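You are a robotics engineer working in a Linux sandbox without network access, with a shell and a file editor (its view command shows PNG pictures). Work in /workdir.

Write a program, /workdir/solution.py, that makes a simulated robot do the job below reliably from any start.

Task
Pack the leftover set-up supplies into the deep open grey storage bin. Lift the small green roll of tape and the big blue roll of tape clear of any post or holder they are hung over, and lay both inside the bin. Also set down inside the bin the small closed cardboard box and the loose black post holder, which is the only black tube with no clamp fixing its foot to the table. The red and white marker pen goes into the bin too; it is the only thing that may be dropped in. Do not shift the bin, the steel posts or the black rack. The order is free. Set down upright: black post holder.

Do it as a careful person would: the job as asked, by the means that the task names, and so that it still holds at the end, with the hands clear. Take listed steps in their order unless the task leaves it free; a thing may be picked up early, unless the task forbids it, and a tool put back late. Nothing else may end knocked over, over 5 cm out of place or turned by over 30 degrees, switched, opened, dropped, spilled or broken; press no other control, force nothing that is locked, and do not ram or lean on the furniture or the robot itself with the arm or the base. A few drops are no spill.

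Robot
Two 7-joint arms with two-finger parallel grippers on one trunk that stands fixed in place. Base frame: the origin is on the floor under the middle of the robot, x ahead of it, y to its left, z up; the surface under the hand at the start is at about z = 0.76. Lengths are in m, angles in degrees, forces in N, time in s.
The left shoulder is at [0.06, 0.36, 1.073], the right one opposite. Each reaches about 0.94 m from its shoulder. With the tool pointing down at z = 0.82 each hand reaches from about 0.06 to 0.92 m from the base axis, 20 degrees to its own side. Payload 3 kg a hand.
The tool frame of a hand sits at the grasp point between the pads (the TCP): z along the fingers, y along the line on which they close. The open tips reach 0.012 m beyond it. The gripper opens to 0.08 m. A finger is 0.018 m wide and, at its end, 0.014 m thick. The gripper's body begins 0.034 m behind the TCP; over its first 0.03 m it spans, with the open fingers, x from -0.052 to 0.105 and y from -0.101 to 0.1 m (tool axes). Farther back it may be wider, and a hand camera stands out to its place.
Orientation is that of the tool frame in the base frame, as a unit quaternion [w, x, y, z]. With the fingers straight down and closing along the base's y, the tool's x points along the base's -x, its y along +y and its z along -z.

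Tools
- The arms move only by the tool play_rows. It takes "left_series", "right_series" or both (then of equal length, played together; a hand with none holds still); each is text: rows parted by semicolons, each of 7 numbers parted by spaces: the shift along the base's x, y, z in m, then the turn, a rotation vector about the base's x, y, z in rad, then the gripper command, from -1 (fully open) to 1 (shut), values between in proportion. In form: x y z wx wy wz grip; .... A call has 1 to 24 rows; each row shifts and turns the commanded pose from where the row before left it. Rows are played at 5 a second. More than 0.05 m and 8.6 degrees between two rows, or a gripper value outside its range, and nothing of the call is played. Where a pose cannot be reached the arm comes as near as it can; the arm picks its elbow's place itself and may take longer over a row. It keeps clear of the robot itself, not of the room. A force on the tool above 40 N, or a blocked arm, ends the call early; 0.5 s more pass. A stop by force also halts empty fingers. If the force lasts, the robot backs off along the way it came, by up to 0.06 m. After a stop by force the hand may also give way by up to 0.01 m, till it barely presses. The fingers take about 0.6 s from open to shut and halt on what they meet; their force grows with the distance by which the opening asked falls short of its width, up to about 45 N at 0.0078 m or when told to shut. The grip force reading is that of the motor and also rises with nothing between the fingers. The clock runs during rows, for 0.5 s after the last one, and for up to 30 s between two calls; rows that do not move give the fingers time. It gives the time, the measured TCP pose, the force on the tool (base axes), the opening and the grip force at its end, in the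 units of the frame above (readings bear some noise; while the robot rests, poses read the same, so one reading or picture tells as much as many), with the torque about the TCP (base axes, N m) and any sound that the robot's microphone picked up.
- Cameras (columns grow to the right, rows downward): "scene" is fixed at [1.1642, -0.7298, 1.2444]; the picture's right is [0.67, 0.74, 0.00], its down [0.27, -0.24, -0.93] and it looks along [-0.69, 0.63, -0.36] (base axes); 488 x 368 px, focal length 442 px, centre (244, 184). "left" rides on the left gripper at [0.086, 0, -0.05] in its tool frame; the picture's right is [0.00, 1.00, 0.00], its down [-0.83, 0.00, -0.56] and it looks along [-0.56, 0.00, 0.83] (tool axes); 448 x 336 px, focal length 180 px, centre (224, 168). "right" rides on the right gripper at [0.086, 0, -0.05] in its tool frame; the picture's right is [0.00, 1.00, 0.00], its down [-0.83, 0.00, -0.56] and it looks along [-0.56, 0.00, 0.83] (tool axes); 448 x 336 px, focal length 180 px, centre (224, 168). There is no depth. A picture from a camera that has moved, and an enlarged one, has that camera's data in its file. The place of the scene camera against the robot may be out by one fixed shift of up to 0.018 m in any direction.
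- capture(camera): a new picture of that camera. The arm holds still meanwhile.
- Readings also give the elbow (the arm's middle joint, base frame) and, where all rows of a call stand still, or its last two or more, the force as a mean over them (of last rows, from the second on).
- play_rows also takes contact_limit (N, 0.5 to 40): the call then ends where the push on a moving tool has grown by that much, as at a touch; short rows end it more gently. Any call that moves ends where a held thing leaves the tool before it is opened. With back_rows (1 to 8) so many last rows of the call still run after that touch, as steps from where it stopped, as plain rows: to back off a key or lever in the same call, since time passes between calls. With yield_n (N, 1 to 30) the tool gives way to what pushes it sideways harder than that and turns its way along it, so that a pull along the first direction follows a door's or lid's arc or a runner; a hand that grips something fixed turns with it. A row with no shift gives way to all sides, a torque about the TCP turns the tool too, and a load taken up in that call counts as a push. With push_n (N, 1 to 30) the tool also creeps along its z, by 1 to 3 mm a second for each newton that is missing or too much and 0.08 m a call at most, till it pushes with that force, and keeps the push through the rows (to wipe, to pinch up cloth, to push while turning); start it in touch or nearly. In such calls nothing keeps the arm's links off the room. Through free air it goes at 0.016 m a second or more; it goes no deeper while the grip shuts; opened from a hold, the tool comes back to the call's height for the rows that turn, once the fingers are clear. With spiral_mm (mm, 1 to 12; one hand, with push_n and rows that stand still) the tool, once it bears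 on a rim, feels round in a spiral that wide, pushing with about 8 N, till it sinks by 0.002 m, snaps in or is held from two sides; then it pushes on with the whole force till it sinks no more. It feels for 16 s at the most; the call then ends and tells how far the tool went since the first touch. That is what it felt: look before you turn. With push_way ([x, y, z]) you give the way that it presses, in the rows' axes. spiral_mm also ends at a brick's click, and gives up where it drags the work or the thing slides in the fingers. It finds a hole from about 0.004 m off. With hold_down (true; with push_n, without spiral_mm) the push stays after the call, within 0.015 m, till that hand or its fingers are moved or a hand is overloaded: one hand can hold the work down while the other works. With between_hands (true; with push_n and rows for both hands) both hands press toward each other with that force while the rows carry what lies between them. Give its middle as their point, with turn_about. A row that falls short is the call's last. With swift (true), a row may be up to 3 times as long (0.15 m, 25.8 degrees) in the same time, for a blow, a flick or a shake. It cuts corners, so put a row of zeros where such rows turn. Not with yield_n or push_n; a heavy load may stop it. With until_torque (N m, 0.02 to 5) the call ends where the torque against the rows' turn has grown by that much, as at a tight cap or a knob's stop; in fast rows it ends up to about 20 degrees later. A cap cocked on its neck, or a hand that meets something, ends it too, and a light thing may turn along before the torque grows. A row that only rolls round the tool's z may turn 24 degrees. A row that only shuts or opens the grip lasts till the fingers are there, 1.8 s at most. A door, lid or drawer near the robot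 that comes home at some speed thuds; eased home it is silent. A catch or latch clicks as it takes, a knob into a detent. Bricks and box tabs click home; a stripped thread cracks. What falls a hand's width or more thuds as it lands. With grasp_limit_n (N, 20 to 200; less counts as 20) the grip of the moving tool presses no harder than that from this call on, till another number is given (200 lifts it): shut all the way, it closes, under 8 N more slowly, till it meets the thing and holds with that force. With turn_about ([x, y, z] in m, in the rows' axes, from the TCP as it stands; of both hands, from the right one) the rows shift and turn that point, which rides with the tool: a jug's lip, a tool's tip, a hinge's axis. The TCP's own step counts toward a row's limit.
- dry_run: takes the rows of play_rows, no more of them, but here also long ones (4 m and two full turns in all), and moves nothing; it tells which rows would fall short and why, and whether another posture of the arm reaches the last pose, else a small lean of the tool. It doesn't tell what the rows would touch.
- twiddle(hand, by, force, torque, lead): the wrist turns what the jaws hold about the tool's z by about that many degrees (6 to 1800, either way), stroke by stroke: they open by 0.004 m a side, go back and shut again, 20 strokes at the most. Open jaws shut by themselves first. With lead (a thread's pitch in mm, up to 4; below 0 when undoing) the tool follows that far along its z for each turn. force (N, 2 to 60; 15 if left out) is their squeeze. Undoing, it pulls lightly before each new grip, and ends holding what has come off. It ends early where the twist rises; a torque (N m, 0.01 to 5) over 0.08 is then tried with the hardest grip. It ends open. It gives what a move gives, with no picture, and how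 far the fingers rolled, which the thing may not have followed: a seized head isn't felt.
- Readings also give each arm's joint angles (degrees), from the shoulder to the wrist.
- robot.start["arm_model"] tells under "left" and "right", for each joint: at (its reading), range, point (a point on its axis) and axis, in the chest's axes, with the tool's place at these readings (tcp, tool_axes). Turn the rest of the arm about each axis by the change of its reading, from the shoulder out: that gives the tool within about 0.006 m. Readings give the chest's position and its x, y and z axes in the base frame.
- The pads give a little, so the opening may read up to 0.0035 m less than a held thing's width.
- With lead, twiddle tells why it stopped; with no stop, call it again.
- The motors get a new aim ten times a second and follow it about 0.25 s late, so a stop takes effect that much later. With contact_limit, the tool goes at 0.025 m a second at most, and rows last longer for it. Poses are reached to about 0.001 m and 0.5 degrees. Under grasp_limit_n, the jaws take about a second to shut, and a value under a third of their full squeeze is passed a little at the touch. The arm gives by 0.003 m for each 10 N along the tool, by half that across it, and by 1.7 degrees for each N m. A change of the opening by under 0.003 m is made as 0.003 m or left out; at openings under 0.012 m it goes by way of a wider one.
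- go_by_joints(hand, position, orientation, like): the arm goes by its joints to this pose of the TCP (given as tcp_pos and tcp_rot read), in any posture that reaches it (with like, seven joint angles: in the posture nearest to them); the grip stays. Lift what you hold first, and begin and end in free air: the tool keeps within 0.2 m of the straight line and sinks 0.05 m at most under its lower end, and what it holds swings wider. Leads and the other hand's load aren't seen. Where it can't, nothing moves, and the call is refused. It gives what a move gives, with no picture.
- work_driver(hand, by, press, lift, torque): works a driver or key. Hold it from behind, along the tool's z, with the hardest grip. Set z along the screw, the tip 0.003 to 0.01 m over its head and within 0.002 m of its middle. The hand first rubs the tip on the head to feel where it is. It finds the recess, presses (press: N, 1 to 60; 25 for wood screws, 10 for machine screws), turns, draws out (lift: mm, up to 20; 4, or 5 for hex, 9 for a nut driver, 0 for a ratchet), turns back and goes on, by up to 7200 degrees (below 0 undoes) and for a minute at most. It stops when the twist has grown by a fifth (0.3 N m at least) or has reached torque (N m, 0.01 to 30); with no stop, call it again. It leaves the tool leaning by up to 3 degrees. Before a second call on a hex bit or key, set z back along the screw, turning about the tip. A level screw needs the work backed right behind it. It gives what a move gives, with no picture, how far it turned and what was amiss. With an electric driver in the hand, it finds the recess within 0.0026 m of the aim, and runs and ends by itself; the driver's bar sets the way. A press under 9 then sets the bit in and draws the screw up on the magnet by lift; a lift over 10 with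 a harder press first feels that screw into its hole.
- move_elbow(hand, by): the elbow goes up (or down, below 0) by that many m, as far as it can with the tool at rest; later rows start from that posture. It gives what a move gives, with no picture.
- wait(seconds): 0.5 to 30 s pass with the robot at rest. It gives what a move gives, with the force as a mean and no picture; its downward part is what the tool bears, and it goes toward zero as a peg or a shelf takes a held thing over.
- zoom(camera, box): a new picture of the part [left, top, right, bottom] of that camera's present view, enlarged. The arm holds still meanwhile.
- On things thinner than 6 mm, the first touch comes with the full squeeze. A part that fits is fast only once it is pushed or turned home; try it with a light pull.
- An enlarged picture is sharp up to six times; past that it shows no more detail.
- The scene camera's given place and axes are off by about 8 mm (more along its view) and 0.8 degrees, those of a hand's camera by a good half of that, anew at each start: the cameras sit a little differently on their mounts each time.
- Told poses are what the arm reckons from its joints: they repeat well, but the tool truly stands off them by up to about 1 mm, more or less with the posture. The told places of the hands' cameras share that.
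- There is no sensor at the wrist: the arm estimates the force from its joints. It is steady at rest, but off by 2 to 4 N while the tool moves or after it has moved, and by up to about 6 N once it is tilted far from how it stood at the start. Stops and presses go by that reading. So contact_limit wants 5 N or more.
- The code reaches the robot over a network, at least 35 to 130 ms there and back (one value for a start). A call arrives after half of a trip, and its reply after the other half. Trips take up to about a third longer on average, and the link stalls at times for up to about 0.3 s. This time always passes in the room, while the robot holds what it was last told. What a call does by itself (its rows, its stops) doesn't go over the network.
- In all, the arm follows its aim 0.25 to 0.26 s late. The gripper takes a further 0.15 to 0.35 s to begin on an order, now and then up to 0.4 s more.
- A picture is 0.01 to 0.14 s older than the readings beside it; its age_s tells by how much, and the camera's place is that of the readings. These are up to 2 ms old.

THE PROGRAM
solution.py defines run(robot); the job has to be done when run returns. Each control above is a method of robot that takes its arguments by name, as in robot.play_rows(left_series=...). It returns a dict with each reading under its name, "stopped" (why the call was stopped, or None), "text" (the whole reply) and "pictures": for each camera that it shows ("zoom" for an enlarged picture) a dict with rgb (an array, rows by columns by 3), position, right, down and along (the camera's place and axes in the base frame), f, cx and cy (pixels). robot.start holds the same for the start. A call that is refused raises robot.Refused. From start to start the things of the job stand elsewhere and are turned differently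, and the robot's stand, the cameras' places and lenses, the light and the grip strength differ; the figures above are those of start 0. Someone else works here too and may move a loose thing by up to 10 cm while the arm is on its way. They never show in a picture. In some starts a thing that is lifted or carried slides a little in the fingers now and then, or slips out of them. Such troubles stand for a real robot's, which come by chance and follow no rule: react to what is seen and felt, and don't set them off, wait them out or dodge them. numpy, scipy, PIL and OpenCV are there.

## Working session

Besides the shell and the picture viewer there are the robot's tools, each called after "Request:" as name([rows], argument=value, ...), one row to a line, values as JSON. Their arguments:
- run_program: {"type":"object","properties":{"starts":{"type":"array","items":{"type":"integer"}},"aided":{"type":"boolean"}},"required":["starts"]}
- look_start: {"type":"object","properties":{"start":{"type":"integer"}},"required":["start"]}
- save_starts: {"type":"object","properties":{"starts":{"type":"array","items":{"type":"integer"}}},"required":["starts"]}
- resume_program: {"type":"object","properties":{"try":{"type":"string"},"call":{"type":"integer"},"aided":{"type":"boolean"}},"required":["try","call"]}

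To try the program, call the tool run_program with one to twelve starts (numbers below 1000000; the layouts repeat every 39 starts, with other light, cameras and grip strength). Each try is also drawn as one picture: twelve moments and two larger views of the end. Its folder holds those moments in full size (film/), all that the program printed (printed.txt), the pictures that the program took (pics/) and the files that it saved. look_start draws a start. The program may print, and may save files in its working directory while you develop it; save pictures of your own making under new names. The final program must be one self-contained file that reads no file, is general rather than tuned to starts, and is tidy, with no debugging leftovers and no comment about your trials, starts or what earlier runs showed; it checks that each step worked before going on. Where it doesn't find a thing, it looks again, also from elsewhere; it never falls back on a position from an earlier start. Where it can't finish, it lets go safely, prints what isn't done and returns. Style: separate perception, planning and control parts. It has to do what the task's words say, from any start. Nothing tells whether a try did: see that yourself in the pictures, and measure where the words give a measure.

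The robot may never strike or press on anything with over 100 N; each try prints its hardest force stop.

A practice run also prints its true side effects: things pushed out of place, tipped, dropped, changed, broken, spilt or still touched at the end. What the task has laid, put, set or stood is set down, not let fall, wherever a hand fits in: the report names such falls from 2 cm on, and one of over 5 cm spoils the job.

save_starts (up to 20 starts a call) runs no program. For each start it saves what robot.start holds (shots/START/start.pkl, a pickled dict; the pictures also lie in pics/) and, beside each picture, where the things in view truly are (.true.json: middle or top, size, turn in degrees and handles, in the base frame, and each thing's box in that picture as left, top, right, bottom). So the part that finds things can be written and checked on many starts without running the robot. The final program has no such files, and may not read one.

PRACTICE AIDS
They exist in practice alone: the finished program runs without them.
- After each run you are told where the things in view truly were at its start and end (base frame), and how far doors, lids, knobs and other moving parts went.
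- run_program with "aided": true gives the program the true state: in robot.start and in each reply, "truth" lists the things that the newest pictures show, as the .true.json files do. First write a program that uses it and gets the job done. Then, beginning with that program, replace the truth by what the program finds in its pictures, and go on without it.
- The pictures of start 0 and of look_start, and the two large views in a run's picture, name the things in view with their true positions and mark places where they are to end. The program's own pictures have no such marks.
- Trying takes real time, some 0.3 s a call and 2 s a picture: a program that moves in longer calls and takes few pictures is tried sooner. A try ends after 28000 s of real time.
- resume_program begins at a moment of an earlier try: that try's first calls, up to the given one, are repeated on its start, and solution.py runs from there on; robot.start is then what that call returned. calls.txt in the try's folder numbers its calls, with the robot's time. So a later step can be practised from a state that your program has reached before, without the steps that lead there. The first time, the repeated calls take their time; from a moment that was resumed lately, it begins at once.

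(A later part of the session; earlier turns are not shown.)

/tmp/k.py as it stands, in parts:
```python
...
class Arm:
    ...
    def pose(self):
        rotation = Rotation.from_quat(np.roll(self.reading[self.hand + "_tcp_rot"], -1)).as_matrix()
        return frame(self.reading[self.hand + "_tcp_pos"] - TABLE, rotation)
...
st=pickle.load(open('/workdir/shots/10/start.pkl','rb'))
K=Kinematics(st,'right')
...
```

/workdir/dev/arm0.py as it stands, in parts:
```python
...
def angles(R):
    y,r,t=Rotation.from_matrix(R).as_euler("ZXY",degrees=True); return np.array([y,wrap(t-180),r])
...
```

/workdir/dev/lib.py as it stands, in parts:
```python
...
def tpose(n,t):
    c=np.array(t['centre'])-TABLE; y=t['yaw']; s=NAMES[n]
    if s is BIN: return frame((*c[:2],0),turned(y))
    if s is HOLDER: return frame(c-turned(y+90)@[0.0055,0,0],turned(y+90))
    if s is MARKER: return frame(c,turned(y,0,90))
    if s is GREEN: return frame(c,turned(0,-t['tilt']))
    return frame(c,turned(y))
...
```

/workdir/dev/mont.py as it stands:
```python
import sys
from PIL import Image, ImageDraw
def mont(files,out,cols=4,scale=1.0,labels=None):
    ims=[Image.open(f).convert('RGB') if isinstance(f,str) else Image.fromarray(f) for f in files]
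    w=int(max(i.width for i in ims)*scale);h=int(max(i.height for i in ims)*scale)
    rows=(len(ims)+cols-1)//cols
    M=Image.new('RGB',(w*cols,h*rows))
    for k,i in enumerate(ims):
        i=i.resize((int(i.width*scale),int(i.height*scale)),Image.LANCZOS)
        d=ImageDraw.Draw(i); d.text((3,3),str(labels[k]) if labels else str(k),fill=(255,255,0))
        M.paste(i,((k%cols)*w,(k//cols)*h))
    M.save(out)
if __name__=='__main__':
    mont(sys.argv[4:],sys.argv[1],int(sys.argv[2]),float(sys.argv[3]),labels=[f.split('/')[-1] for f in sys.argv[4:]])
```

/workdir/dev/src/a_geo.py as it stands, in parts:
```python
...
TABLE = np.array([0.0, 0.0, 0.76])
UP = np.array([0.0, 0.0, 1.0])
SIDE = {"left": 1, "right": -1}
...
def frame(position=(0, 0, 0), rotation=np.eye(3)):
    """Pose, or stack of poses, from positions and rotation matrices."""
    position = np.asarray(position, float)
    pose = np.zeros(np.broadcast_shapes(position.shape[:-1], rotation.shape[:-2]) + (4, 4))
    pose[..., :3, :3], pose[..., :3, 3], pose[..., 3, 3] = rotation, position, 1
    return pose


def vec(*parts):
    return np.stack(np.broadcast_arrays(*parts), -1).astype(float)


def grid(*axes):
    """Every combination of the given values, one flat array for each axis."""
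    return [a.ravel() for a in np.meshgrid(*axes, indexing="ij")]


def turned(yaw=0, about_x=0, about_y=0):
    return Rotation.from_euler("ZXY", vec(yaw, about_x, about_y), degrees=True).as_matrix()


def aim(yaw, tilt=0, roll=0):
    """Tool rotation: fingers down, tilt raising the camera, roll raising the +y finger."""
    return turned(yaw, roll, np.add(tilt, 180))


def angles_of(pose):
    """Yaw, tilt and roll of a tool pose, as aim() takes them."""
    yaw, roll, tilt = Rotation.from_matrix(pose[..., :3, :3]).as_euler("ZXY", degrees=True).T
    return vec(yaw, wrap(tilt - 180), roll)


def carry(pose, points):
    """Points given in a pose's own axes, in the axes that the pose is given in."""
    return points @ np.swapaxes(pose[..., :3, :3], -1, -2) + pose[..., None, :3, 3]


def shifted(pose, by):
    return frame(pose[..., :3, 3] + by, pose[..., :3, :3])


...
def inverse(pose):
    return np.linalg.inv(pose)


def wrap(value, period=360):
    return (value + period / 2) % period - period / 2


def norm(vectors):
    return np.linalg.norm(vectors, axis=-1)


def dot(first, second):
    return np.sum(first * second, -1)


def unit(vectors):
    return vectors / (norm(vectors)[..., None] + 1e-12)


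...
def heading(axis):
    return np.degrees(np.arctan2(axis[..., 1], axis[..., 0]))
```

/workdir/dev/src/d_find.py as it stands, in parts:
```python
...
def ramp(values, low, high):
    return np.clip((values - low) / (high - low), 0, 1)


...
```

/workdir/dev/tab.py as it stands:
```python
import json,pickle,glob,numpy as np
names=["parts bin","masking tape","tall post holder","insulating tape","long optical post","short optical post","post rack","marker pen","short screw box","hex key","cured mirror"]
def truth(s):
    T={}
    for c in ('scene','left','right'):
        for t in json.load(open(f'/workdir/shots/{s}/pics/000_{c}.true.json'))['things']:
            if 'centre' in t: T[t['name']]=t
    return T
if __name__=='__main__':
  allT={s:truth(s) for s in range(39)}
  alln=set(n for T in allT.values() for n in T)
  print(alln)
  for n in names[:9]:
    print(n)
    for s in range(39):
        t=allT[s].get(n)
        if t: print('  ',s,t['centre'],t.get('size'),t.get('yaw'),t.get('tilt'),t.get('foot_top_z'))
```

View /workdir/dev/v/inhand.png

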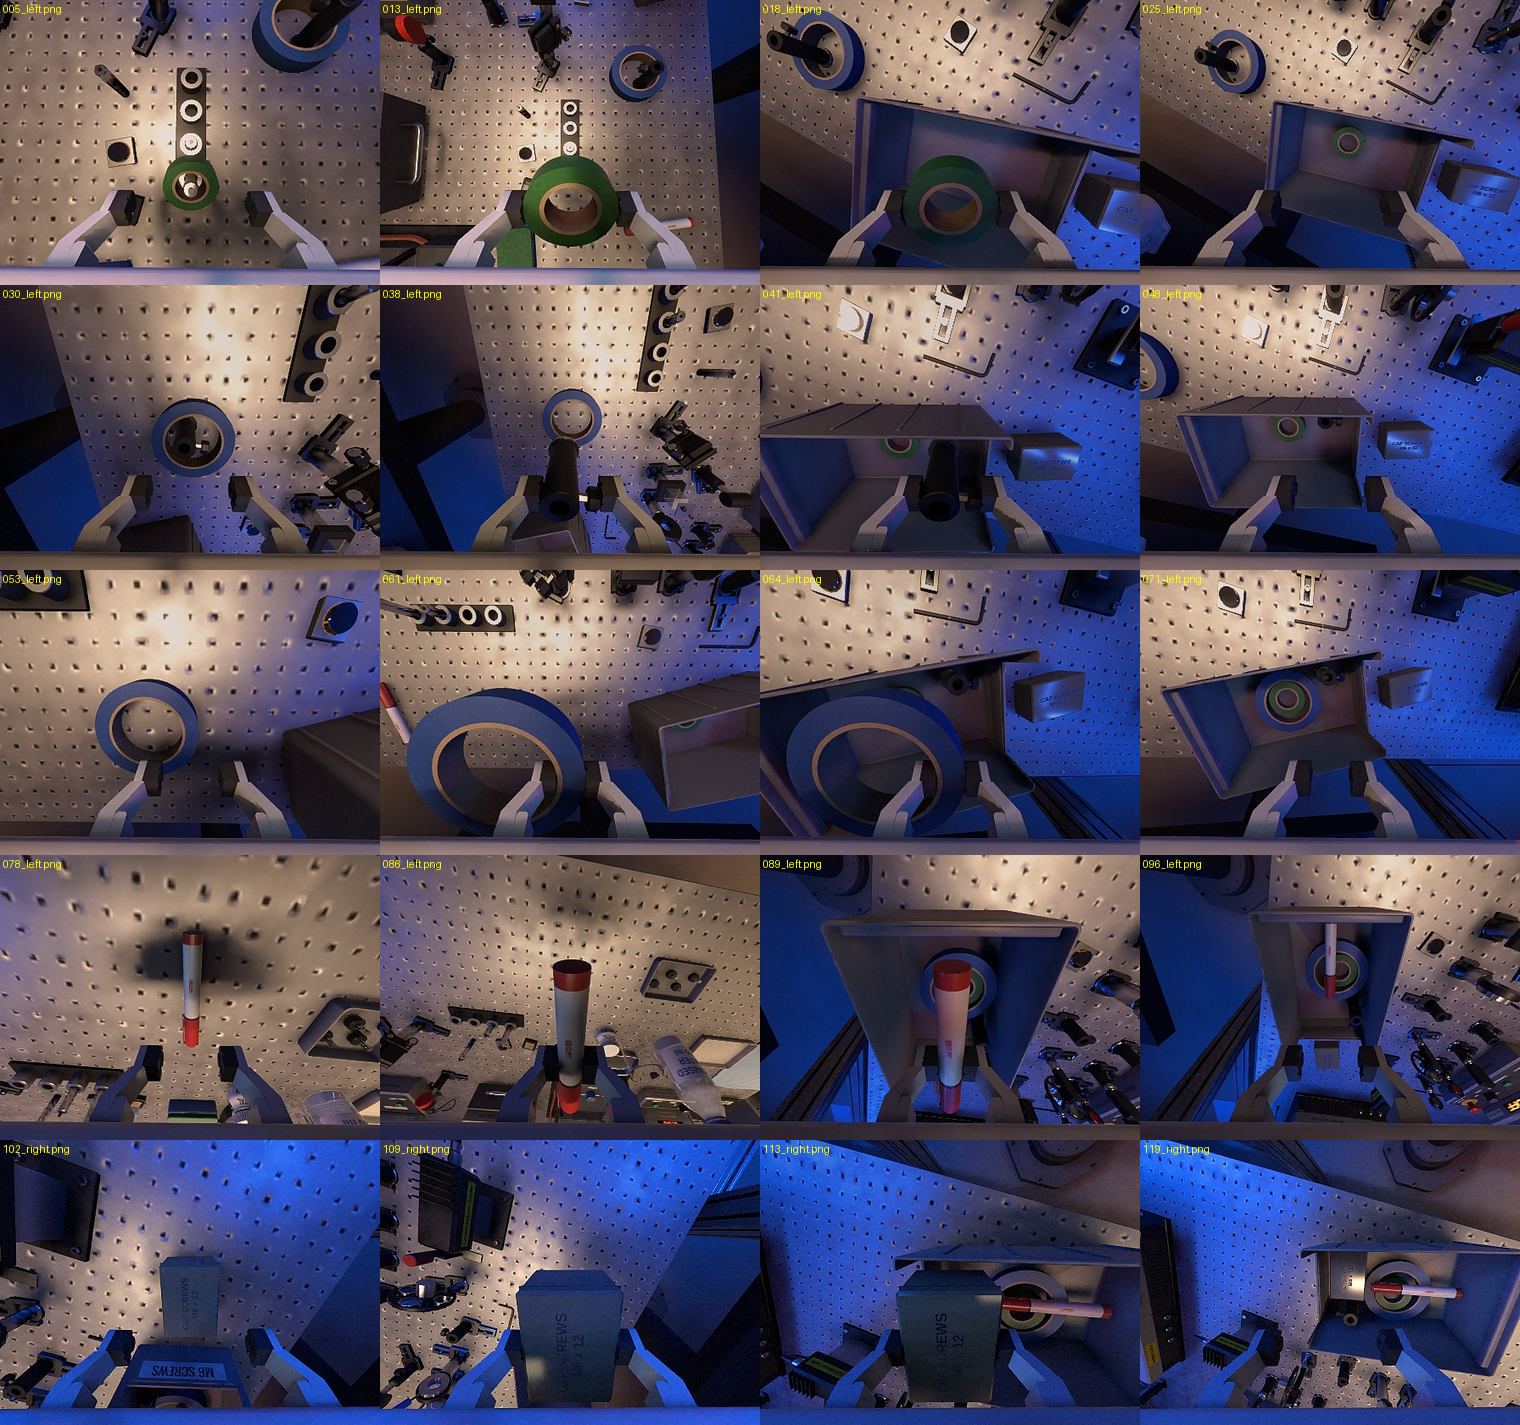

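```bash
cd /workdir/dev; cat > l1.py <<'E'
from lib import *
from tab import truth
for s in range(39):
    T=truth(s); st=pickle.load(open(f'/workdir/shots/{s}/start.pkl','rb'))
    b=T['masking tape']['centre']; o='%2d blue %.2f %.3f'%(s,b[0],b[1])
    B=tpose('parts bin',T['parts bin']); o+=' bin %.2f %.2f %4d dL %.2f'%(*B[:2,3],T['parts bin']['yaw'],norm(B[:2,3]-(0.06,0.36)))
    if 'short screw box' in T:
        X=tpose('short screw box',T['short screw box']); c=carry(inverse(B)@X,BOX.skin)
        d=norm(np.maximum(abs(c[:,:2])-(0.075,0.1175),0)).min()
        o+=' box rel %.2f %.2f %4d gap %.3f'%(X[0,3]-b[0],X[1,3]-b[1],T['short screw box']['yaw'],d)
    c=carry(inverse(B),np.array([b])); o+=' blue-bin %.3f'%(norm(np.maximum(abs(c[:,:2])-(0.075,0.1175),0)).min()-0.056)
    if 'marker pen' in T: m=T['marker pen']; o+=' mk %.2f %.2f %4d'%(m['centre'][0]-b[0],m['centre'][1]-b[1],m['yaw'])
    print(o,'R',np.round(st['right_tcp_pos'],2),'L',np.round(st['left_tcp_pos'],2))
E
python l1.py
```

```text
 0 blue 0.57 0.033 bin 0.52 -0.22   83 dL 0.74 box rel 0.10 -0.55 -178 gap 0.180 blue-bin 0.123 mk 0.05 0.24   62 R [ 0.47 -0.25  1.13] L [0.62 0.21 1.2 ]
 1 blue 0.52 0.083 bin 0.48 -0.17 -162 dL 0.68 box rel -0.09 -0.55  137 gap 0.117 blue-bin 0.059 mk 0.02 0.27  -95 R [ 0.5  -0.23  1.16] L [0.6  0.19 1.2 ]
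 2 blue 0.67 0.133 bin 0.62 -0.08   28 dL 0.72 box rel 0.06 -0.48  152 gap 0.116 blue-bin 0.026 mk -0.11 0.16   77 R [ 0.5  -0.21  1.18] L [0.62 0.24 1.21]
 3 blue 0.57 0.033 bin 0.51 -0.25   75 dL 0.76 box rel -0.08 -0.44 -174 gap 0.032 blue-bin 0.162 mk 0.05 0.37  -88 R [ 0.5  -0.33  1.18] L [0.33 0.05 1.13]
 4 blue 0.72 0.083 bin 0.65 -0.16  -10 dL 0.79 box rel -0.01 -0.45   70 gap 0.023 blue-bin 0.082 mk 0.12 0.34  149 R [ 0.52 -0.2   1.1 ] L [0.52 0.2  1.17]
 5 blue 0.62 0.133 bin 0.61 -0.14 -175 dL 0.74 box rel -0.05 -0.53 -169 gap 0.093 blue-bin 0.100 mk -0.05 0.18  -76 R [ 0.46 -0.24  1.18] L [0.56 0.27 1.15]
 6 blue 0.62 0.133 bin 0.56 -0.08  -88 dL 0.67 box rel -0.10 -0.55 -129 gap 0.205 blue-bin 0.082 mk 0.04 0.13   47 R [ 0.58 -0.27  1.19] L [0.62 0.3  1.14]
 7 blue 0.57 0.183 bin 0.51 -0.04 -112 dL 0.60 box rel -0.03 -0.54  -90 gap 0.160 blue-bin 0.102 mk -0.13 0.40   53 R [ 0.64 -0.12  1.13] L [0.45 0.28 1.14]
 8 blue 0.57 0.133 bin 0.50 -0.15  -77 dL 0.68 box rel 0.04 -0.59    6 gap 0.212 blue-bin 0.132 mk -0.14 0.28 -107 R [ 0.59 -0.23  1.16] L [0.48 0.23 1.11]
 9 blue 0.62 0.133 bin 0.52 -0.06   -7 dL 0.63 box rel 0.02 -0.55  -88 gap 0.191 blue-bin 0.034 mk -0.08 0.25 -148 R [ 0.49 -0.21  1.12] L [0.5  0.24 1.14]
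10 blue 0.62 0.183 bin 0.58 -0.11   17 dL 0.70 box rel 0.01 -0.49  -70 gap 0.048 blue-bin 0.100 mk -0.04 0.31    8 R [ 0.57 -0.15  1.1 ] L [0.47 0.23 1.17]
11 blue 0.67 0.083 bin 0.60 -0.13  109 dL 0.73 box rel -0.08 -0.43   11 gap 0.090 blue-bin 0.047 mk -0.10 0.34 -106 R [ 0.65 -0.24  1.17] L [0.57 0.23 1.11]
12 blue 0.67 0.133 bin 0.65 -0.13 -173 dL 0.76 box rel 0.08 -0.58  133 gap 0.158 blue-bin 0.083 mk -0.03 0.32   69 R [ 0.58 -0.29  1.17] L [0.55 0.28 1.14]
13 blue 0.67 0.133 bin 0.61 -0.13 -153 dL 0.74 box rel -0.13 -0.53   16 gap 0.090 blue-bin 0.073 mk -0.02 0.33  105 R [ 0.53 -0.24  1.18] L [0.58 0.33 1.11]
14 blue 0.72 0.033 bin 0.67 -0.16   79 dL 0.80 box rel -0.11 -0.43  149 gap 0.126 blue-bin 0.066 mk 0.04 0.21  103 R [ 0.51 -0.24  1.14] L [0.52 0.18 1.14]
15 blue 0.57 0.033 bin 0.47 -0.17  175 dL 0.67 box rel -0.09 -0.58  -79 gap 0.210 blue-bin 0.035 mk -0.09 0.35   70 R [ 0.6  -0.29  1.18] L [0.57 0.17 1.15]
16 blue 0.67 0.233 bin 0.59 -0.03  103 dL 0.66 box rel -0.15 -0.44  -87 gap 0.033 blue-bin 0.113 mk -0.08 0.16  177 R [ 0.56 -0.11  1.12] L [0.43 0.31 1.1 ]
17 blue 0.62 0.133 bin 0.55 -0.19  152 dL 0.74 box rel 0.03 -0.52  173 gap 0.054 blue-bin 0.146 mk 0.03 0.38   81 R [ 0.63 -0.31  1.18] L [0.61 0.23 1.12]
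18 blue 0.67 0.083 bin 0.59 -0.14  106 dL 0.73 box rel -0.14 -0.55   98 gap 0.179 blue-bin 0.061 mk -0.15 0.26   81 R [ 0.47 -0.27  1.12] L [0.5  0.19 1.1 ]
19 blue 0.62 0.033 bin 0.55 -0.12   90 dL 0.69 box rel 0.02 -0.50  159 gap 0.225 blue-bin 0.022 mk -0.10 0.15  -13 R [ 0.6  -0.34  1.15] L [0.6  0.25 1.19]
20 blue 0.57 0.233 bin 0.50 0.01   89 dL 0.57 box rel -0.00 -0.58 -144 gap 0.229 blue-bin 0.095 mk -0.11 0.10  105 R [ 0.54 -0.16  1.19] L [0.55 0.3  1.17]
21 blue 0.57 0.033 bin 0.49 -0.23  -89 dL 0.73 box rel -0.05 -0.47  -17 gap 0.085 blue-bin 0.133 mk -0.03 0.23  -24 R [ 0.44 -0.3   1.18] L [0.6  0.19 1.12]
22 blue 0.72 0.133 bin 0.64 -0.18  177 dL 0.80 box rel -0.08 -0.54 -104 gap 0.053 blue-bin 0.148 mk 0.02 0.22  175 R [ 0.52 -0.18  1.11] L [0.59 0.16 1.14]
23 blue 0.67 0.083 bin 0.59 -0.13   89 dL 0.73 box rel -0.12 -0.41  -74 gap 0.073 blue-bin 0.086 mk -0.14 0.31  -89 R [ 0.58 -0.2   1.14] L [0.5  0.24 1.15]
24 blue 0.72 0.083 bin 0.66 -0.15 -137 dL 0.78 box rel 0.09 -0.52  -43 gap 0.151 blue-bin 0.074 mk -0.00 0.30 -162 R [ 0.54 -0.29  1.19] L [0.53 0.25 1.12]
25 blue 0.52 0.233 bin 0.46 -0.00  125 dL 0.54 box rel 0.10 -0.47  -84 gap 0.152 blue-bin 0.051 mk 0.05 0.23  -74 R [ 0.67 -0.18  1.1 ] L [0.52 0.46 1.13]
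26 blue 0.67 0.133 bin 0.60 -0.11 -174 dL 0.72 box rel -0.12 -0.47 -152 gap 0.054 blue-bin 0.063 mk -0.11 0.34  -72 R [ 0.52 -0.15  1.18] L [0.48 0.28 1.16]
27 blue 0.57 0.033 bin 0.50 -0.18   -7 dL 0.70 box rel -0.13 -0.53   26 gap 0.158 blue-bin 0.042 mk 0.02 0.33 -144 R [ 0.45 -0.26  1.2 ] L [0.6  0.2  1.13]
28 blue 0.67 0.233 bin 0.59 -0.05 -168 dL 0.67 box rel 0.03 -0.51  111 gap 0.086 blue-bin 0.099 mk -0.06 0.18  -84 R [ 0.56 -0.18  1.12] L [0.53 0.27 1.14]
29 blue 0.72 0.183 bin 0.67 0.02  -84 dL 0.69 box rel -0.12 -0.41  -12 gap 0.121 blue-bin 0.022 mk 0.04 0.36   10 R [ 0.56 -0.18  1.18] L [0.49 0.37 1.14]
30 blue 0.62 0.133 bin 0.59 -0.16  -15 dL 0.75 box rel 0.00 -0.54  101 gap 0.068 blue-bin 0.119 mk -0.03 0.22 -113 R [ 0.59 -0.31  1.16] L [0.58 0.2  1.19]
31 blue 0.67 0.033 bin 0.57 -0.24 -167 dL 0.79 box rel 0.08 -0.59  -21 gap 0.183 blue-bin 0.094 mk 0.07 0.36  -13 R [ 0.54 -0.34  1.16] L [0.61 0.22 1.12]
32 blue 0.62 0.083 bin 0.55 -0.12 -106 dL 0.69 box rel 0.06 -0.44  102 gap 0.099 blue-bin 0.080 mk -0.08 0.15  103 R [ 0.6  -0.22  1.2 ] L [0.49 0.17 1.14]
33 blue 0.57 0.233 bin 0.51 -0.03   31 dL 0.59 box rel -0.11 -0.56  -24 gap 0.137 blue-bin 0.078 mk -0.09 0.26  169 R [ 0.5  -0.13  1.18] L [0.48 0.27 1.13]
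34 blue 0.67 0.083 bin 0.60 -0.18 -166 dL 0.76 box rel -0.09 -0.47  -26 gap 0.034 blue-bin 0.075 mk -0.12 0.16  119 R [ 0.54 -0.24  1.11] L [0.5  0.17 1.11]
35 blue 0.62 0.133 bin 0.55 -0.08  109 dL 0.66 box rel -0.11 -0.42  102 gap 0.056 blue-bin 0.053 mk 0.05 0.16   79 R [ 0.58 -0.23  1.14] L [0.53 0.23 1.16]
36 blue 0.52 0.133 bin 0.47 -0.04  -91 dL 0.57 box rel 0.04 -0.41  -28 gap 0.111 blue-bin 0.046 mk 0.06 0.38   95 R [ 0.55 -0.2   1.1 ] L [0.57 0.35 1.12]
37 blue 0.62 0.133 bin 0.61 -0.16    9 dL 0.76 box rel -0.04 -0.55  125 gap 0.077 blue-bin 0.118 mk -0.14 0.40  -61 R [ 0.61 -0.23  1.15] L [0.63 0.26 1.19]
38 blue 0.52 0.183 bin 0.46 -0.02 -120 dL 0.55 box rel 0.05 -0.53 -164 gap 0.179 blue-bin 0.078 mk 0.02 0.18  -10 R [ 0.65 -0.12  1.1 ] L [0.52 0.29 1.14]
```

```bash
cd /workdir/dev; rm src/kin.py src/s_e6.py; sed -i 's/\[a-h\]_/[a-i]_/' lib.py
cat > src/f_kin.py <<'E'


# ======================================================================================
# Planning: how an arm stands
# ======================================================================================

@dataclass
class Posture:
    """spare: reach left over; bend: angle between forearm and tool; roll: last joint, from mid-range."""
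    spare: np.ndarray
    bend: np.ndarray
    roll: np.ndarray
    wrist: np.ndarray
    elbow: np.ndarray

    def strain(self):
        """Nothing for an easy posture, infinite for one that the arm cannot take."""
        able = (self.spare > 0.012) & (self.bend > 14) & (np.abs(self.roll) < 152)
        strain = 1 - ramp(self.spare, 0.012, 0.04) + 1 - ramp(self.bend, 14, 28) + ramp(np.abs(self.roll), 130, 152)
        return np.where(able, strain, np.inf)


class Kinematics:
    """One arm with its elbow up. The right elbow points inward, away from the pillar at the table's corner."""

    def __init__(self, start, hand):
        self.model = model = {key: np.array(value) for key, value in start["arm_model"][hand].items()}
        self.side, self.elbow_heading = SIDE[hand], {"left": None, "right": 35.0}[hand]
        self.points = points = model["point"] + start["chest position"] - TABLE
        self.tool = frame(model["tcp"] + start["chest position"] - TABLE, model["tool_axes"].T)
        self.shoulder = points[1]
        self.upper, self.fore = norm(points[3] - points[1]), norm(points[5] - points[3])
        self.crook = np.arccos(abs(model["axis"][4] @ unit(points[5] - points[3])))
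        to_tool = self.tool[:3, 3] - points[5]
        self.length = abs(to_tool @ model["axis"][6])
        self.offset = np.sqrt(to_tool @ to_tool - self.length ** 2)
        self.roll_middle = model["range"][6].mean()

    def posture(self, poses):
        """How the arm stands at each of these tool poses."""
        x, y, z, position = np.moveaxis(poses[..., :3, :], -1, 0)
        flange = position - self.length * z - self.shoulder
        forearm, swivel = unit(flange * (1, 1, 0)), 0.0
        for _ in range(8):
            outward = unit(forearm - dot(forearm, z)[..., None] * z)
            wrist = flange - self.offset * outward
            span, along = norm(wrist)[..., None], unit(wrist)
            corner = np.arccos(np.clip((span ** 2 + self.fore ** 2 - self.upper ** 2) / (2 * span * self.fore), -1, 0.9999))
            middle, radius = wrist - self.fore * np.cos(corner) * along, self.fore * np.sin(corner)
            leftward = unit(np.cross(UP, along))
            upward = np.cross(along, leftward)
            if self.elbow_heading is not None:
                aside = turned(self.elbow_heading)[:, 1:2]
                sine = -((middle / radius + np.cos(swivel) * upward) @ aside) / (leftward @ aside)
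                swivel = np.arcsin(np.clip(sine, -0.5, 0.5))
            across = np.cos(swivel) * upward + np.sin(swivel) * leftward
            forearm = np.cos(corner + self.crook) * along - np.sin(corner + self.crook) * across
        roll = -self.side * heading(vec(-dot(outward, x), dot(outward, y)))
        return Posture(spare=self.upper + self.fore - span[..., 0],
                       bend=np.degrees(np.arccos(np.clip(dot(forearm, z), -1, 1))), roll=wrap(roll - self.roll_middle),
                       wrist=self.shoulder + wrist, elbow=self.shoulder + middle + radius * across)

    def bearing(self, pose):
        return heading(pose[..., :3, 3] - self.shoulder)

    def joints(self, pose):
        """Joint angles for one tool pose."""
        posture, inward = self.posture(pose), -self.side * self.bearing(pose)
        first = inward if self.elbow_heading is None else self.elbow_heading
        seed = np.array([first, 25, inward - first, 100, 0, posture.bend, posture.roll + self.roll_middle])

        def misfit(angles):
            turns = unit(self.model["axis"]) * np.radians(angles - self.model["at"])[:, None]
            links = [np.eye(4)]
            for point, rotation in zip(self.points, Rotation.from_rotvec(turns).as_matrix()):
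                links.append(links[-1] @ frame(point - rotation @ point, rotation))
            elbow = carry(links[3], self.points[3:4])[0]
            return np.r_[(links[7] @ self.tool - pose)[:3].ravel(), 0.3 * (elbow - posture.elbow),
                         4e-4 * (angles[0] - first), 2e-5 * (angles - seed)]

        low, high = self.model["range"].T
        return least_squares(misfit, np.clip(seed, low + 1, high - 1), bounds=(low, high), x_scale=30, max_nfev=60).x

    def route(self, start, goal):
        """Waypoints from start to goal, the hand turning the way that the last joint allows."""
        first, last = angles_of(start), angles_of(goal)
        turn = self.side * (self.posture(goal).roll - self.posture(start).roll) + self.bearing(goal) - self.bearing(start)
        last[0] = first[0] + turn + wrap(last[0] - first[0] - turn)
        count = int(max(norm(goal[:3, 3] - start[:3, 3]) / 0.22, abs(last[0] - first[0]) / 90)) + 2
        path = frame(np.linspace(start[:3, 3], goal[:3, 3], count), aim(*np.linspace(first, last, count).T))
        shortfall = np.maximum(0.03 - self.posture(path).spare, 0)
        inward = unit((self.shoulder - path[:, :3, 3]) * (1, 1, 0))
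        return [*shifted(path, inward * shortfall[:, None])[1:-1], goal]
E
cat > k1.py <<'E'
from lib import *
st=pickle.load(open('/workdir/shots/0/start.pkl','rb')); K=Kinematics(st,'right')
for x,y,z,a,t in [(0.45,-0.25,0.37,0,0),(0.4,-0.25,0.66,0,0),(0.45,-0.25,0.66,0,0),(0.5,-0.22,0.68,0,0),(0.48,-0.08,.28,0,10),(0.66,-0.08,.28,80,25),(0.72,-0.28,.28,160,20),(0.62,-0.32,.28,90,32),(0.54,-0.28,.28,10,28),(0.45,-0.5,.04,0,15),(0.8,-0.5,.04,0,15),(0.46,0,.04,0,15),(0.46,0,.04,180,15)]:
    p=frame((x,y,z),aim(a,t)); P=K.posture(p); print((x,y,z,a,t),K.joints(p).round(),P.elbow.round(2),P.spare.round(3),P.bend.round(),P.roll.round(),P.strain())
print(K.model['range'])
E
python k1.py
```

```text
(0.45, -0.25, 0.37, 0, 0) [ 28. -28. -10. 137.  -5.  70.  20.] [-0.   -0.4   0.63] 0.306 70.0 64.0 0.0
(0.4, -0.25, 0.66, 0, 0) [ 29. -23.  -7.  89.  -3. 114.  21.] [ 0.02 -0.39  0.64] 0.103 114.0 65.0 0.0
(0.45, -0.25, 0.66, 0, 0) [ 27. -15.  -9.  82.  -2. 113.  18.] [ 0.06 -0.36  0.64] 0.081 113.0 61.0 0.0
(0.5, -0.22, 0.68, 0, 0) [ 34.  -1. -16.  62.  -0. 119.  18.] [ 0.13 -0.31  0.63] 0.034 119.0 57.0 0.2072234955155583
(0.48, -0.08, 0.28, 0, 10) [ 35.  -1.  -3. 123.   6.  67.  29.] [ 0.12 -0.31  0.63] 0.235 67.0 74.0 0.0
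(0.66, -0.08, 0.28, 80, 25) [ 38.  33. -10.  75. -14.  88. -49.] [ 0.26 -0.22  0.53] 0.063 88.0 -4.0 0.0
(0.72, -0.28, 0.28, 160, 20) [  52.   20.  -47.  111.    8.   38. -156.] [ 0.2  -0.26  0.59] 0.183 38.0 -114.0 0.0
(0.62, -0.32, 0.28, 90, 32) [ 48.  10. -37. 114. -27.  67. -65.] [ 0.17 -0.28  0.61] 0.201 65.0 -24.0 0.0
(0.54, -0.28, 0.28, 10, 28) [ 53.  13. -46. 109.   7.  90.  -7.] [ 0.18 -0.28  0.61] 0.177 91.0 35.0 0.0
(0.45, -0.5, 0.04, 0, 15) [ 47.  35. -58. 141.  40.  44. -46.] [ 0.26 -0.25  0.55] 0.323 44.0 -1.0 0.0
(0.8, -0.5, 0.04, 0, 15) [  7.  92. -83.  28.  80.  99. -21.] [ 0.39 -0.41  0.29] -0.004 89.0 30.0 inf
(0.46, 0, 0.04, 0, 15) [ 33.  30.   7. 120.   9.  43.  32.] [ 0.25 -0.23  0.55] 0.223 43.0 78.0 0.0
(0.46, 0, 0.04, 180, 15) [ 33.  26.   6. 132. -49.  16. -95.] [ 0.23 -0.24  0.56] 0.274 16.0 -47.0 0.8651258957369999
[[-164.  164.]
 [ -99.   99.]
 [-164.  164.]
 [   6.  174.]
 [-164.  164.]
 [ -33.  179.]
 [-209.  119.]]
```

```bash
cd /workdir/dev; python - <<'E'
s=open('src/f_kin.py').read()
s=s.replace("""            middle, radius = wrist - self.fore * np.cos(corner) * along, self.fore * np.sin(corner)
""","""            middle, radius = span - self.fore * np.cos(corner), self.fore * np.sin(corner)
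""")
s=s.replace("""                sine = -((middle / radius + np.cos(swivel) * upward) @ aside) / (leftward @ aside)
""","""                upper_arm = along / np.tan(np.arctan2(radius, middle) + self.upper_crook) + np.cos(swivel) * upward
                sine = -(upper_arm @ aside) / (leftward @ aside)
""")
s=s.replace("elbow=self.shoulder + middle + radius * across","elbow=self.shoulder + middle * along + radius * across")
s=s.replace("""        to_tool = self""","""        self.upper_crook = np.arccos(abs(model["axis"][2] @ unit(points[3] - points[1])))
        to_tool = self""")
open('src/f_kin.py','w').write(s)
E
python k1.py | head -13; cat > k2.py <<'E'
from lib import *
st=pickle.load(open('/workdir/shots/0/start.pkl','rb')); K=Kinematics(st,'right')
for hd in (35,40,50):
  K.elbow_heading=hd
  x,y,z,a,t=grid(np.arange(0.42,0.8,0.03),np.arange(-0.38,0.05,0.03),[0.04,0.2,0.28],np.arange(0,360,45),[0,20])
  p=frame(vec(x,y,z),aim(a,t)); P=K.posture(p); ok=np.isfinite(P.strain())
  ax=unit(np.cross(P.elbow-K.shoulder,P.wrist-K.shoulder)); ax*=-np.sign(ax[:,1:2])
  for px in (0.175,0.225,0.325):
    def dist(q): return norm(np.maximum(np.maximum((px,-0.522)-q[...,:2],q[...,:2]-(px+.08,-0.442)),0))
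    u=unit(P.wrist-P.elbow); w=np.cross(ax,u); an=np.radians(np.arange(0,360,20))[:,None,None]
    rim=P.elbow+ax*0.1+0.04*(np.cos(an)*u+np.sin(an)*w)
    d=dist(rim).min(0)-0.011; f=np.min([dist(P.elbow+(P.wrist-P.elbow)*k) for k in (.3,.6,1)],0)-0.075
    m=ok&(x>px+0.24); i=np.flatnonzero(m)[np.argmin(d[m])]
    print(hd,px,'elbow min %.3f frac<5mm %.3f'%(d[m].min(),(d[m]<0.005).mean()),x[i].round(2),y[i].round(2),z[i],a[i],t[i],'fore %.3f'%f[m].min(), 'y>-.25: %.3f'%d[m&(y>-.25)].min())
E
python k2.py
```

```text
(0.45, -0.25, 0.37, 0, 0) [ 35. -29. -17. 137.  -8.  70.  23.] [ 0.01 -0.43  0.63] 0.306 70.0 68.0 0.0
(0.4, -0.25, 0.66, 0, 0) [ 35. -24. -11.  89.  -5. 114.  23.] [ 0.03 -0.4   0.63] 0.103 114.0 68.0 0.0
(0.45, -0.25, 0.66, 0, 0) [ 35. -16. -14.  82.  -4. 113.  20.] [ 0.06 -0.38  0.64] 0.081 113.0 65.0 0.0
(0.5, -0.22, 0.68, 0, 0) [ 35.  -1. -17.  63.  -0. 119.  18.] [ 0.13 -0.34  0.63] 0.034 119.0 63.0 0.19835058294430463
(0.48, -0.08, 0.28, 0, 10) [ 35.  -1.  -3. 123.   6.  67.  29.] [ 0.13 -0.32  0.63] 0.235 67.0 74.0 0.0
(0.66, -0.08, 0.28, 80, 25) [ 35.  33.  -6.  75. -16.  88. -48.] [ 0.26 -0.23  0.53] 0.063 88.0 -3.0 0.0
(0.72, -0.28, 0.28, 160, 20) [  35.   16.  -28.  111.   -4.   38. -149.] [ 0.21 -0.3   0.6 ] 0.183 38.0 -104.0 0.0
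(0.62, -0.32, 0.28, 90, 32) [ 35.   9. -23. 114. -30.  68. -64.] [ 0.18 -0.31  0.61] 0.198 68.0 -19.0 0.0
(0.54, -0.28, 0.28, 10, 28) [ 35.  10. -27. 110.   3.  90.  -3.] [ 0.18 -0.32  0.61] 0.178 90.0 42.0 0.0
(0.45, -0.5, 0.04, 0, 15) [ 35.  26. -48. 142.  26.  38. -36.] [ 0.25 -0.3   0.57] 0.33 38.0 9.0 0.0
(0.8, -0.5, 0.04, 0, 15) [  7.  92. -83.  28.  80.  99. -21.] [ 0.39 -0.41  0.29] -0.004 89.0 30.0 inf
(0.46, 0, 0.04, 0, 15) [ 35.  30.   5. 120.  10.  43.  31.] [ 0.24 -0.22  0.55] 0.223 43.0 76.0 0.0
(0.46, 0, 0.04, 180, 15) [ 35.  26.   4. 132. -47.  15. -96.] [ 0.23 -0.23  0.56] 0.277 15.0 -49.0 0.9172565095652416
35 0.175 elbow min -0.011 frac<5mm 0.087 0.45 -0.26 0.2 0 20 fore -0.075 y>-.25: -0.011
35 0.225 elbow min -0.006 frac<5mm 0.014 0.6 -0.38 0.28 315 20 fore -0.075 y>-.25: 0.007
35 0.325 elbow min -0.011 frac<5mm 0.001 0.78 -0.38 0.2 315 20 fore -0.041 y>-.25: 0.044
40 0.175 elbow min -0.011 frac<5mm 0.083 0.45 -0.26 0.2 0 20 fore -0.075 y>-.25: -0.011
40 0.225 elbow min 0.000 frac<5mm 0.008 0.6 -0.38 0.2 270 20 fore -0.075 y>-.25: 0.010
40 0.325 elbow min -0.011 frac<5mm 0.001 0.78 -0.38 0.2 315 20 fore -0.042 y>-.25: 0.044
50 0.175 elbow min -0.011 frac<5mm 0.083 0.42 -0.23 0.2 45 20 fore -0.075 y>-.25: -0.011
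50 0.225 elbow min 0.001 frac<5mm 0.000 0.75 -0.38 0.28 315 20 fore -0.075 y>-.25: 0.012
50 0.325 elbow min -0.011 frac<5mm 0.001 0.78 -0.38 0.2 315 20 fore -0.046 y>-.25: 0.044
```

```bash
cd /workdir/dev; cat > k3.py <<'E'
from lib import *
st=pickle.load(open('/workdir/shots/0/start.pkl','rb')); K=Kinematics(st,'right')
def clr(p,px):
    P=K.posture(p)
    ax=unit(np.cross(P.elbow-K.shoulder,P.wrist-K.shoulder)); ax*=-np.sign(ax[:,1:2])
    def dist(q): return norm(np.maximum(np.maximum((px,-0.522)-q[...,:2],q[...,:2]-(px+.08,-0.442)),0))
    u=unit(P.wrist-P.elbow); w=np.cross(ax,u); an=np.radians(np.arange(0,360,20))[:,None,None]
    rim=P.elbow+ax*0.1+0.04*(np.cos(an)*u+np.sin(an)*w)
    return dist(rim).min(0)-0.011, np.min([dist(P.elbow+(P.wrist-P.elbow)*k) for k in (.3,.6,1)],0)-0.075
for hd in (35,40):
  K.elbow_heading=hd; print(hd)
  for z,a,t in ((0.28,0,25),(0.28,90,25),(0.28,160,25),(0.68,0,20),(0.5,0,0)):
    print('z',z,'yaw',a,'tilt',t)
    xs=np.arange(0.35,0.8,0.05)
    for y in (-0.05,-0.15,-0.25,-0.32):
        p=frame(vec(xs,y,z),aim(a,t)); print('   y',y,(1000*clr(p,0.175)[0]).round().astype(int),np.isfinite(K.posture(p).strain())*1)
  break
E
python k3.py
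```

```text
35
z 0.28 yaw 0 tilt 25
   y -0.05 [ 29  23  28  45  63  82 107 137 174] [1 1 1 1 1 1 1 0 0]
   y -0.15 [ 30   6   9  14  32  53  74 102 125] [1 1 1 1 1 1 1 1 0]
   y -0.25 [75 36 -2 -6 10 32 54 77 86] [1 1 1 1 1 1 1 1 0]
   y -0.32 [105  62  20 -11  -2  22  45  59  68] [1 1 1 1 1 1 1 1 0]
z 0.28 yaw 90 tilt 25
   y -0.05 [ 43  35  42  55  69  84 102 127 163] [1 1 1 1 1 1 1 1 0]
   y -0.15 [ 50  32  24  20  26  44  62  80 106] [1 1 1 1 1 1 1 1 1]
   y -0.25 [99 62 27 -1  6 13 33 53 74] [1 1 1 1 1 1 1 1 1]
   y -0.32 [136  97  58  20 -11   0  17  39  60] [1 1 1 1 1 1 1 1 1]
z 0.28 yaw 160 tilt 25
   y -0.05 [71 49 35 27 24 37 53 69 86] [1 1 1 1 1 1 1 1 1]
   y -0.15 [124  84  48  15   7  11  18  38  57] [1 1 1 1 1 1 1 1 1]
   y -0.25 [188 143 101  61  23 -11  -1  15  37] [1 1 1 1 1 1 1 1 1]
   y -0.32 [238 192 143  95  51   9 -11   4  27] [1 1 1 1 1 1 1 1 1]
z 0.68 yaw 0 tilt 20
   y -0.05 [ 35  75  81  92 108 129 153 181 212] [1 0 0 0 0 0 0 0 0]
   y -0.15 [ 12  14  41  48  59  78 102 132 166] [1 1 0 0 0 0 0 0 0]
   y -0.25 [ 22  -9   4  12  20  35  60  93 130] [1 1 0 0 0 0 0 0 0]
   y -0.32 [ 41   3 -11 -11  -7   9  37  73 113] [1 1 1 0 0 0 0 0 0]
z 0.5 yaw 0 tilt 0
   y -0.05 [ 59  37  27  22  24  47  73 108 135] [1 1 1 1 1 1 1 0 0]
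   y -0.15 [107  75  42   9   5  12  33  60  83] [1 1 1 1 1 1 1 1 0]
   y -0.25 [146 115  81  45   8  -8   8  33  39] [1 1 1 1 1 1 1 1 0]
   y -0.32 [170 138 103  67  28 -11  -5  20  15] [1 1 1 1 1 1 1 1 0]
```

```bash
cd /workdir/dev; python - <<'E'
s=open('src/f_kin.py').read()
s=s.replace('''    """spare: reach left over; bend: angle between forearm and tool; roll: last joint, from mid-range."""''',
'''    """spare: reach left over; bend: angle between forearm and tool; roll: last joint, from
    mid-range; room: distance from where the pillar may stand."""''')
s=s.replace("""    wrist: np.ndarray
    elbow: np.ndarray
""","""    elbow: np.ndarray
    room: np.ndarray
""")
s=s.replace("        return np.where(able, strain, np.inf)","        return np.where(able, strain + 3 * (1 - ramp(self.room, -0.02, 0.025)), np.inf)")
s=s.replace('''    """One arm with its elbow up. The right elbow points inward, away from the pillar at the table's corner."""
''','''    """One arm with its elbow up. The right elbow points inward, away from the pillar that stands
    before the table's right corner."""
''')
s=s.replace("""        self.roll_middle = model["range"][6].mean()
""","""        self.roll_middle = model["range"][6].mean()
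        self.pillar = np.array([(0.175, -1.0), (0.455, -0.44)])

    def set_table_edge(self, edge):
        self.pillar[:, 0] = edge - 0.19, edge - 0.1
""")
s=s.replace("""        return Posture(spare=self.upper + self.fore - span[..., 0],
                       bend=np.degrees(np.arccos(np.clip(dot(forearm, z), -1, 1))), roll=wrap(roll - self.roll_middle),
                       wrist=self.shoulder + wrist, elbow=self.shoulder + middle * along + radius * across)
""","""        elbow = middle * along + radius * across
        balls = np.stack([elbow + 0.06 * np.cross(along, across), (elbow + wrist) / 2, wrist, flange])[..., :2] + self.shoulder[:2]
        room = norm(balls - balls.clip(*self.pillar)).T - (0.06, 0.075, 0.085, 0.085)
        return Posture(spare=self.upper + self.fore - span[..., 0], bend=np.degrees(np.arccos(dot(forearm, z).clip(-1, 1))),
                       roll=wrap(roll - self.roll_middle), elbow=self.shoulder + elbow, room=room.min(-1))
""")
a=s.index("        count = int(max(norm")
s=s[:a]+'''        count = 4 * int(max(norm(goal[:3, 3] - start[:3, 3]) / 0.22, abs(last[0] - first[0]) / 90) + 1) + 1
        path = frame(np.linspace(start[:3, 3], goal[:3, 3], count), aim(*np.linspace(first, last, count).T))
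        shortfall = np.maximum(0.03 - self.posture(path).spare, 0)
        path = shifted(path, unit((self.shoulder - path[:, :3, 3]) * (1, 1, 0)) * shortfall[:, None])
        wanted = min(0.015, self.posture(start).room, self.posture(goal).room) - 0.002
        detour = np.zeros(count)
        for _ in range(8):
            detour += 0.03 * (self.posture(shifted(path, vec(0, detour, 0))).room < wanted)
        keep = (np.arange(count) % 4 == 0) | (detour > 0) | (np.arange(count) == 1) & (self.posture(start).room < 0.03)
        return [*shifted(path, vec(0, detour, 0))[1:-1][keep[1:-1]], goal]
'''
open('src/f_kin.py','w').write(s)
E
cat > k4.py <<'E'
from lib import *
st=pickle.load(open('/workdir/shots/25/start.pkl','rb')); K=Kinematics(st,'right')
P=[frame(st['right_tcp_pos']-TABLE,aim(0)),frame((0.36,-0.22,0.6),aim(0))]+[frame((x,y,0.28),aim(a,t)) for x,y,a,t in [(0.48,-0.06,0,10),(0.66,-0.08,80,25),(0.76,-0.26,160,20),(0.66,-0.3,90,32),(0.6,-0.28,10,28)]]; P.append(P[1])
for k,(a,b) in enumerate(zip(P,P[1:])):
    if k==1: K.set_table_edge(0.36)
    print('->',b[:3,3])
    for w in K.route(a,b): print('    ',w[:3,3].round(2),K.posture(w).room.round(3),K.joints(w).round(),K.posture(w).strain().round(2))
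E
python k4.py
```

```text
-> [ 0.36 -0.22  0.6 ]
     [ 0.63 -0.15  0.37] 0.016 [ 35.   8. -16.  99.   2.  73.  18.] 0.62
     [ 0.59 -0.1   0.41] 0.018 [35.  5. -9. 98.  1. 77. 26.] 0.46
     [ 0.55 -0.07  0.44] 0.013 [35.  1. -5. 98.  0. 81. 30.] 0.77
     [ 0.51 -0.2   0.47] 0.024 [ 35. -15. -13. 111.  -3.  84.  22.] 0.09
     [ 0.36 -0.22  0.6 ] 0.03 [ 35. -33.  -6. 107.  -3. 106.  29.] 0.0
-> [ 0.48 -0.06  0.28]
     [ 0.38 -0.2   0.56] 0.035 [ 35. -32.  -5. 112.  -2. 100.  30.] 0.0
     [ 0.42 -0.14  0.44] 0.051 [ 35. -22.  -4. 122.   1.  84.  31.] 0.0
     [ 0.45 -0.01  0.36] 0.022 [ 35.  -3.   5. 113.   5.  75.  39.] 0.22
     [ 0.46 -0.05  0.32] 0.014 [ 35.  -3.   1. 119.   5.  71.  34.] 0.76
     [ 0.48 -0.06  0.28] 0.019 [ 35.   1.  -1. 120.   6.  67.  31.] 0.38
-> [ 0.66 -0.08  0.28]
     [ 0.52 -0.06  0.28] 0.042 [ 35.  10.  -4. 108.   3.  75.  10.] 0.0
     [ 0.66 -0.08  0.28] 0.103 [ 35.  33.  -6.  75. -16.  88. -48.] 0.0
-> [ 0.76 -0.26  0.28]
     [ 0.76 -0.26  0.28] 0.04 [  35.   23.  -29.  100.    2.   41. -151.] 0.0
-> [ 0.66 -0.3   0.28]
     [ 0.66 -0.3   0.28] 0.03 [ 35.  17. -23. 104. -26.  70. -66.] 0.0
-> [ 0.6  -0.28  0.28]
     [ 0.64 -0.3   0.28] 0.038 [ 35.  20. -24.  98. -18.  81. -53.] 0.0
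     [ 0.6  -0.28  0.28] 0.031 [ 35.  22. -31.  95.   8.  95.  -8.] 0.0
-> [ 0.36 -0.22  0.6 ]
     [ 0.57 -0.21  0.32] 0.02 [ 35.  13. -22.  99.   6.  94.   3.] 0.3
     [ 0.54 -0.15  0.36] 0.018 [ 35.   8. -14.  99.   7.  94.  13.] 0.47
     [ 0.51 -0.08  0.4 ] 0.024 [35.  5. -6. 97.  7. 94. 22.] 0.07
     [ 0.48 -0.25  0.44] 0.02 [ 35. -14. -19. 112.  -2.  95.  12.] 0.33
     [ 0.36 -0.22  0.6 ] 0.028 [ 35. -33.  -6. 107.  -3. 106.  29.] 0.0
```

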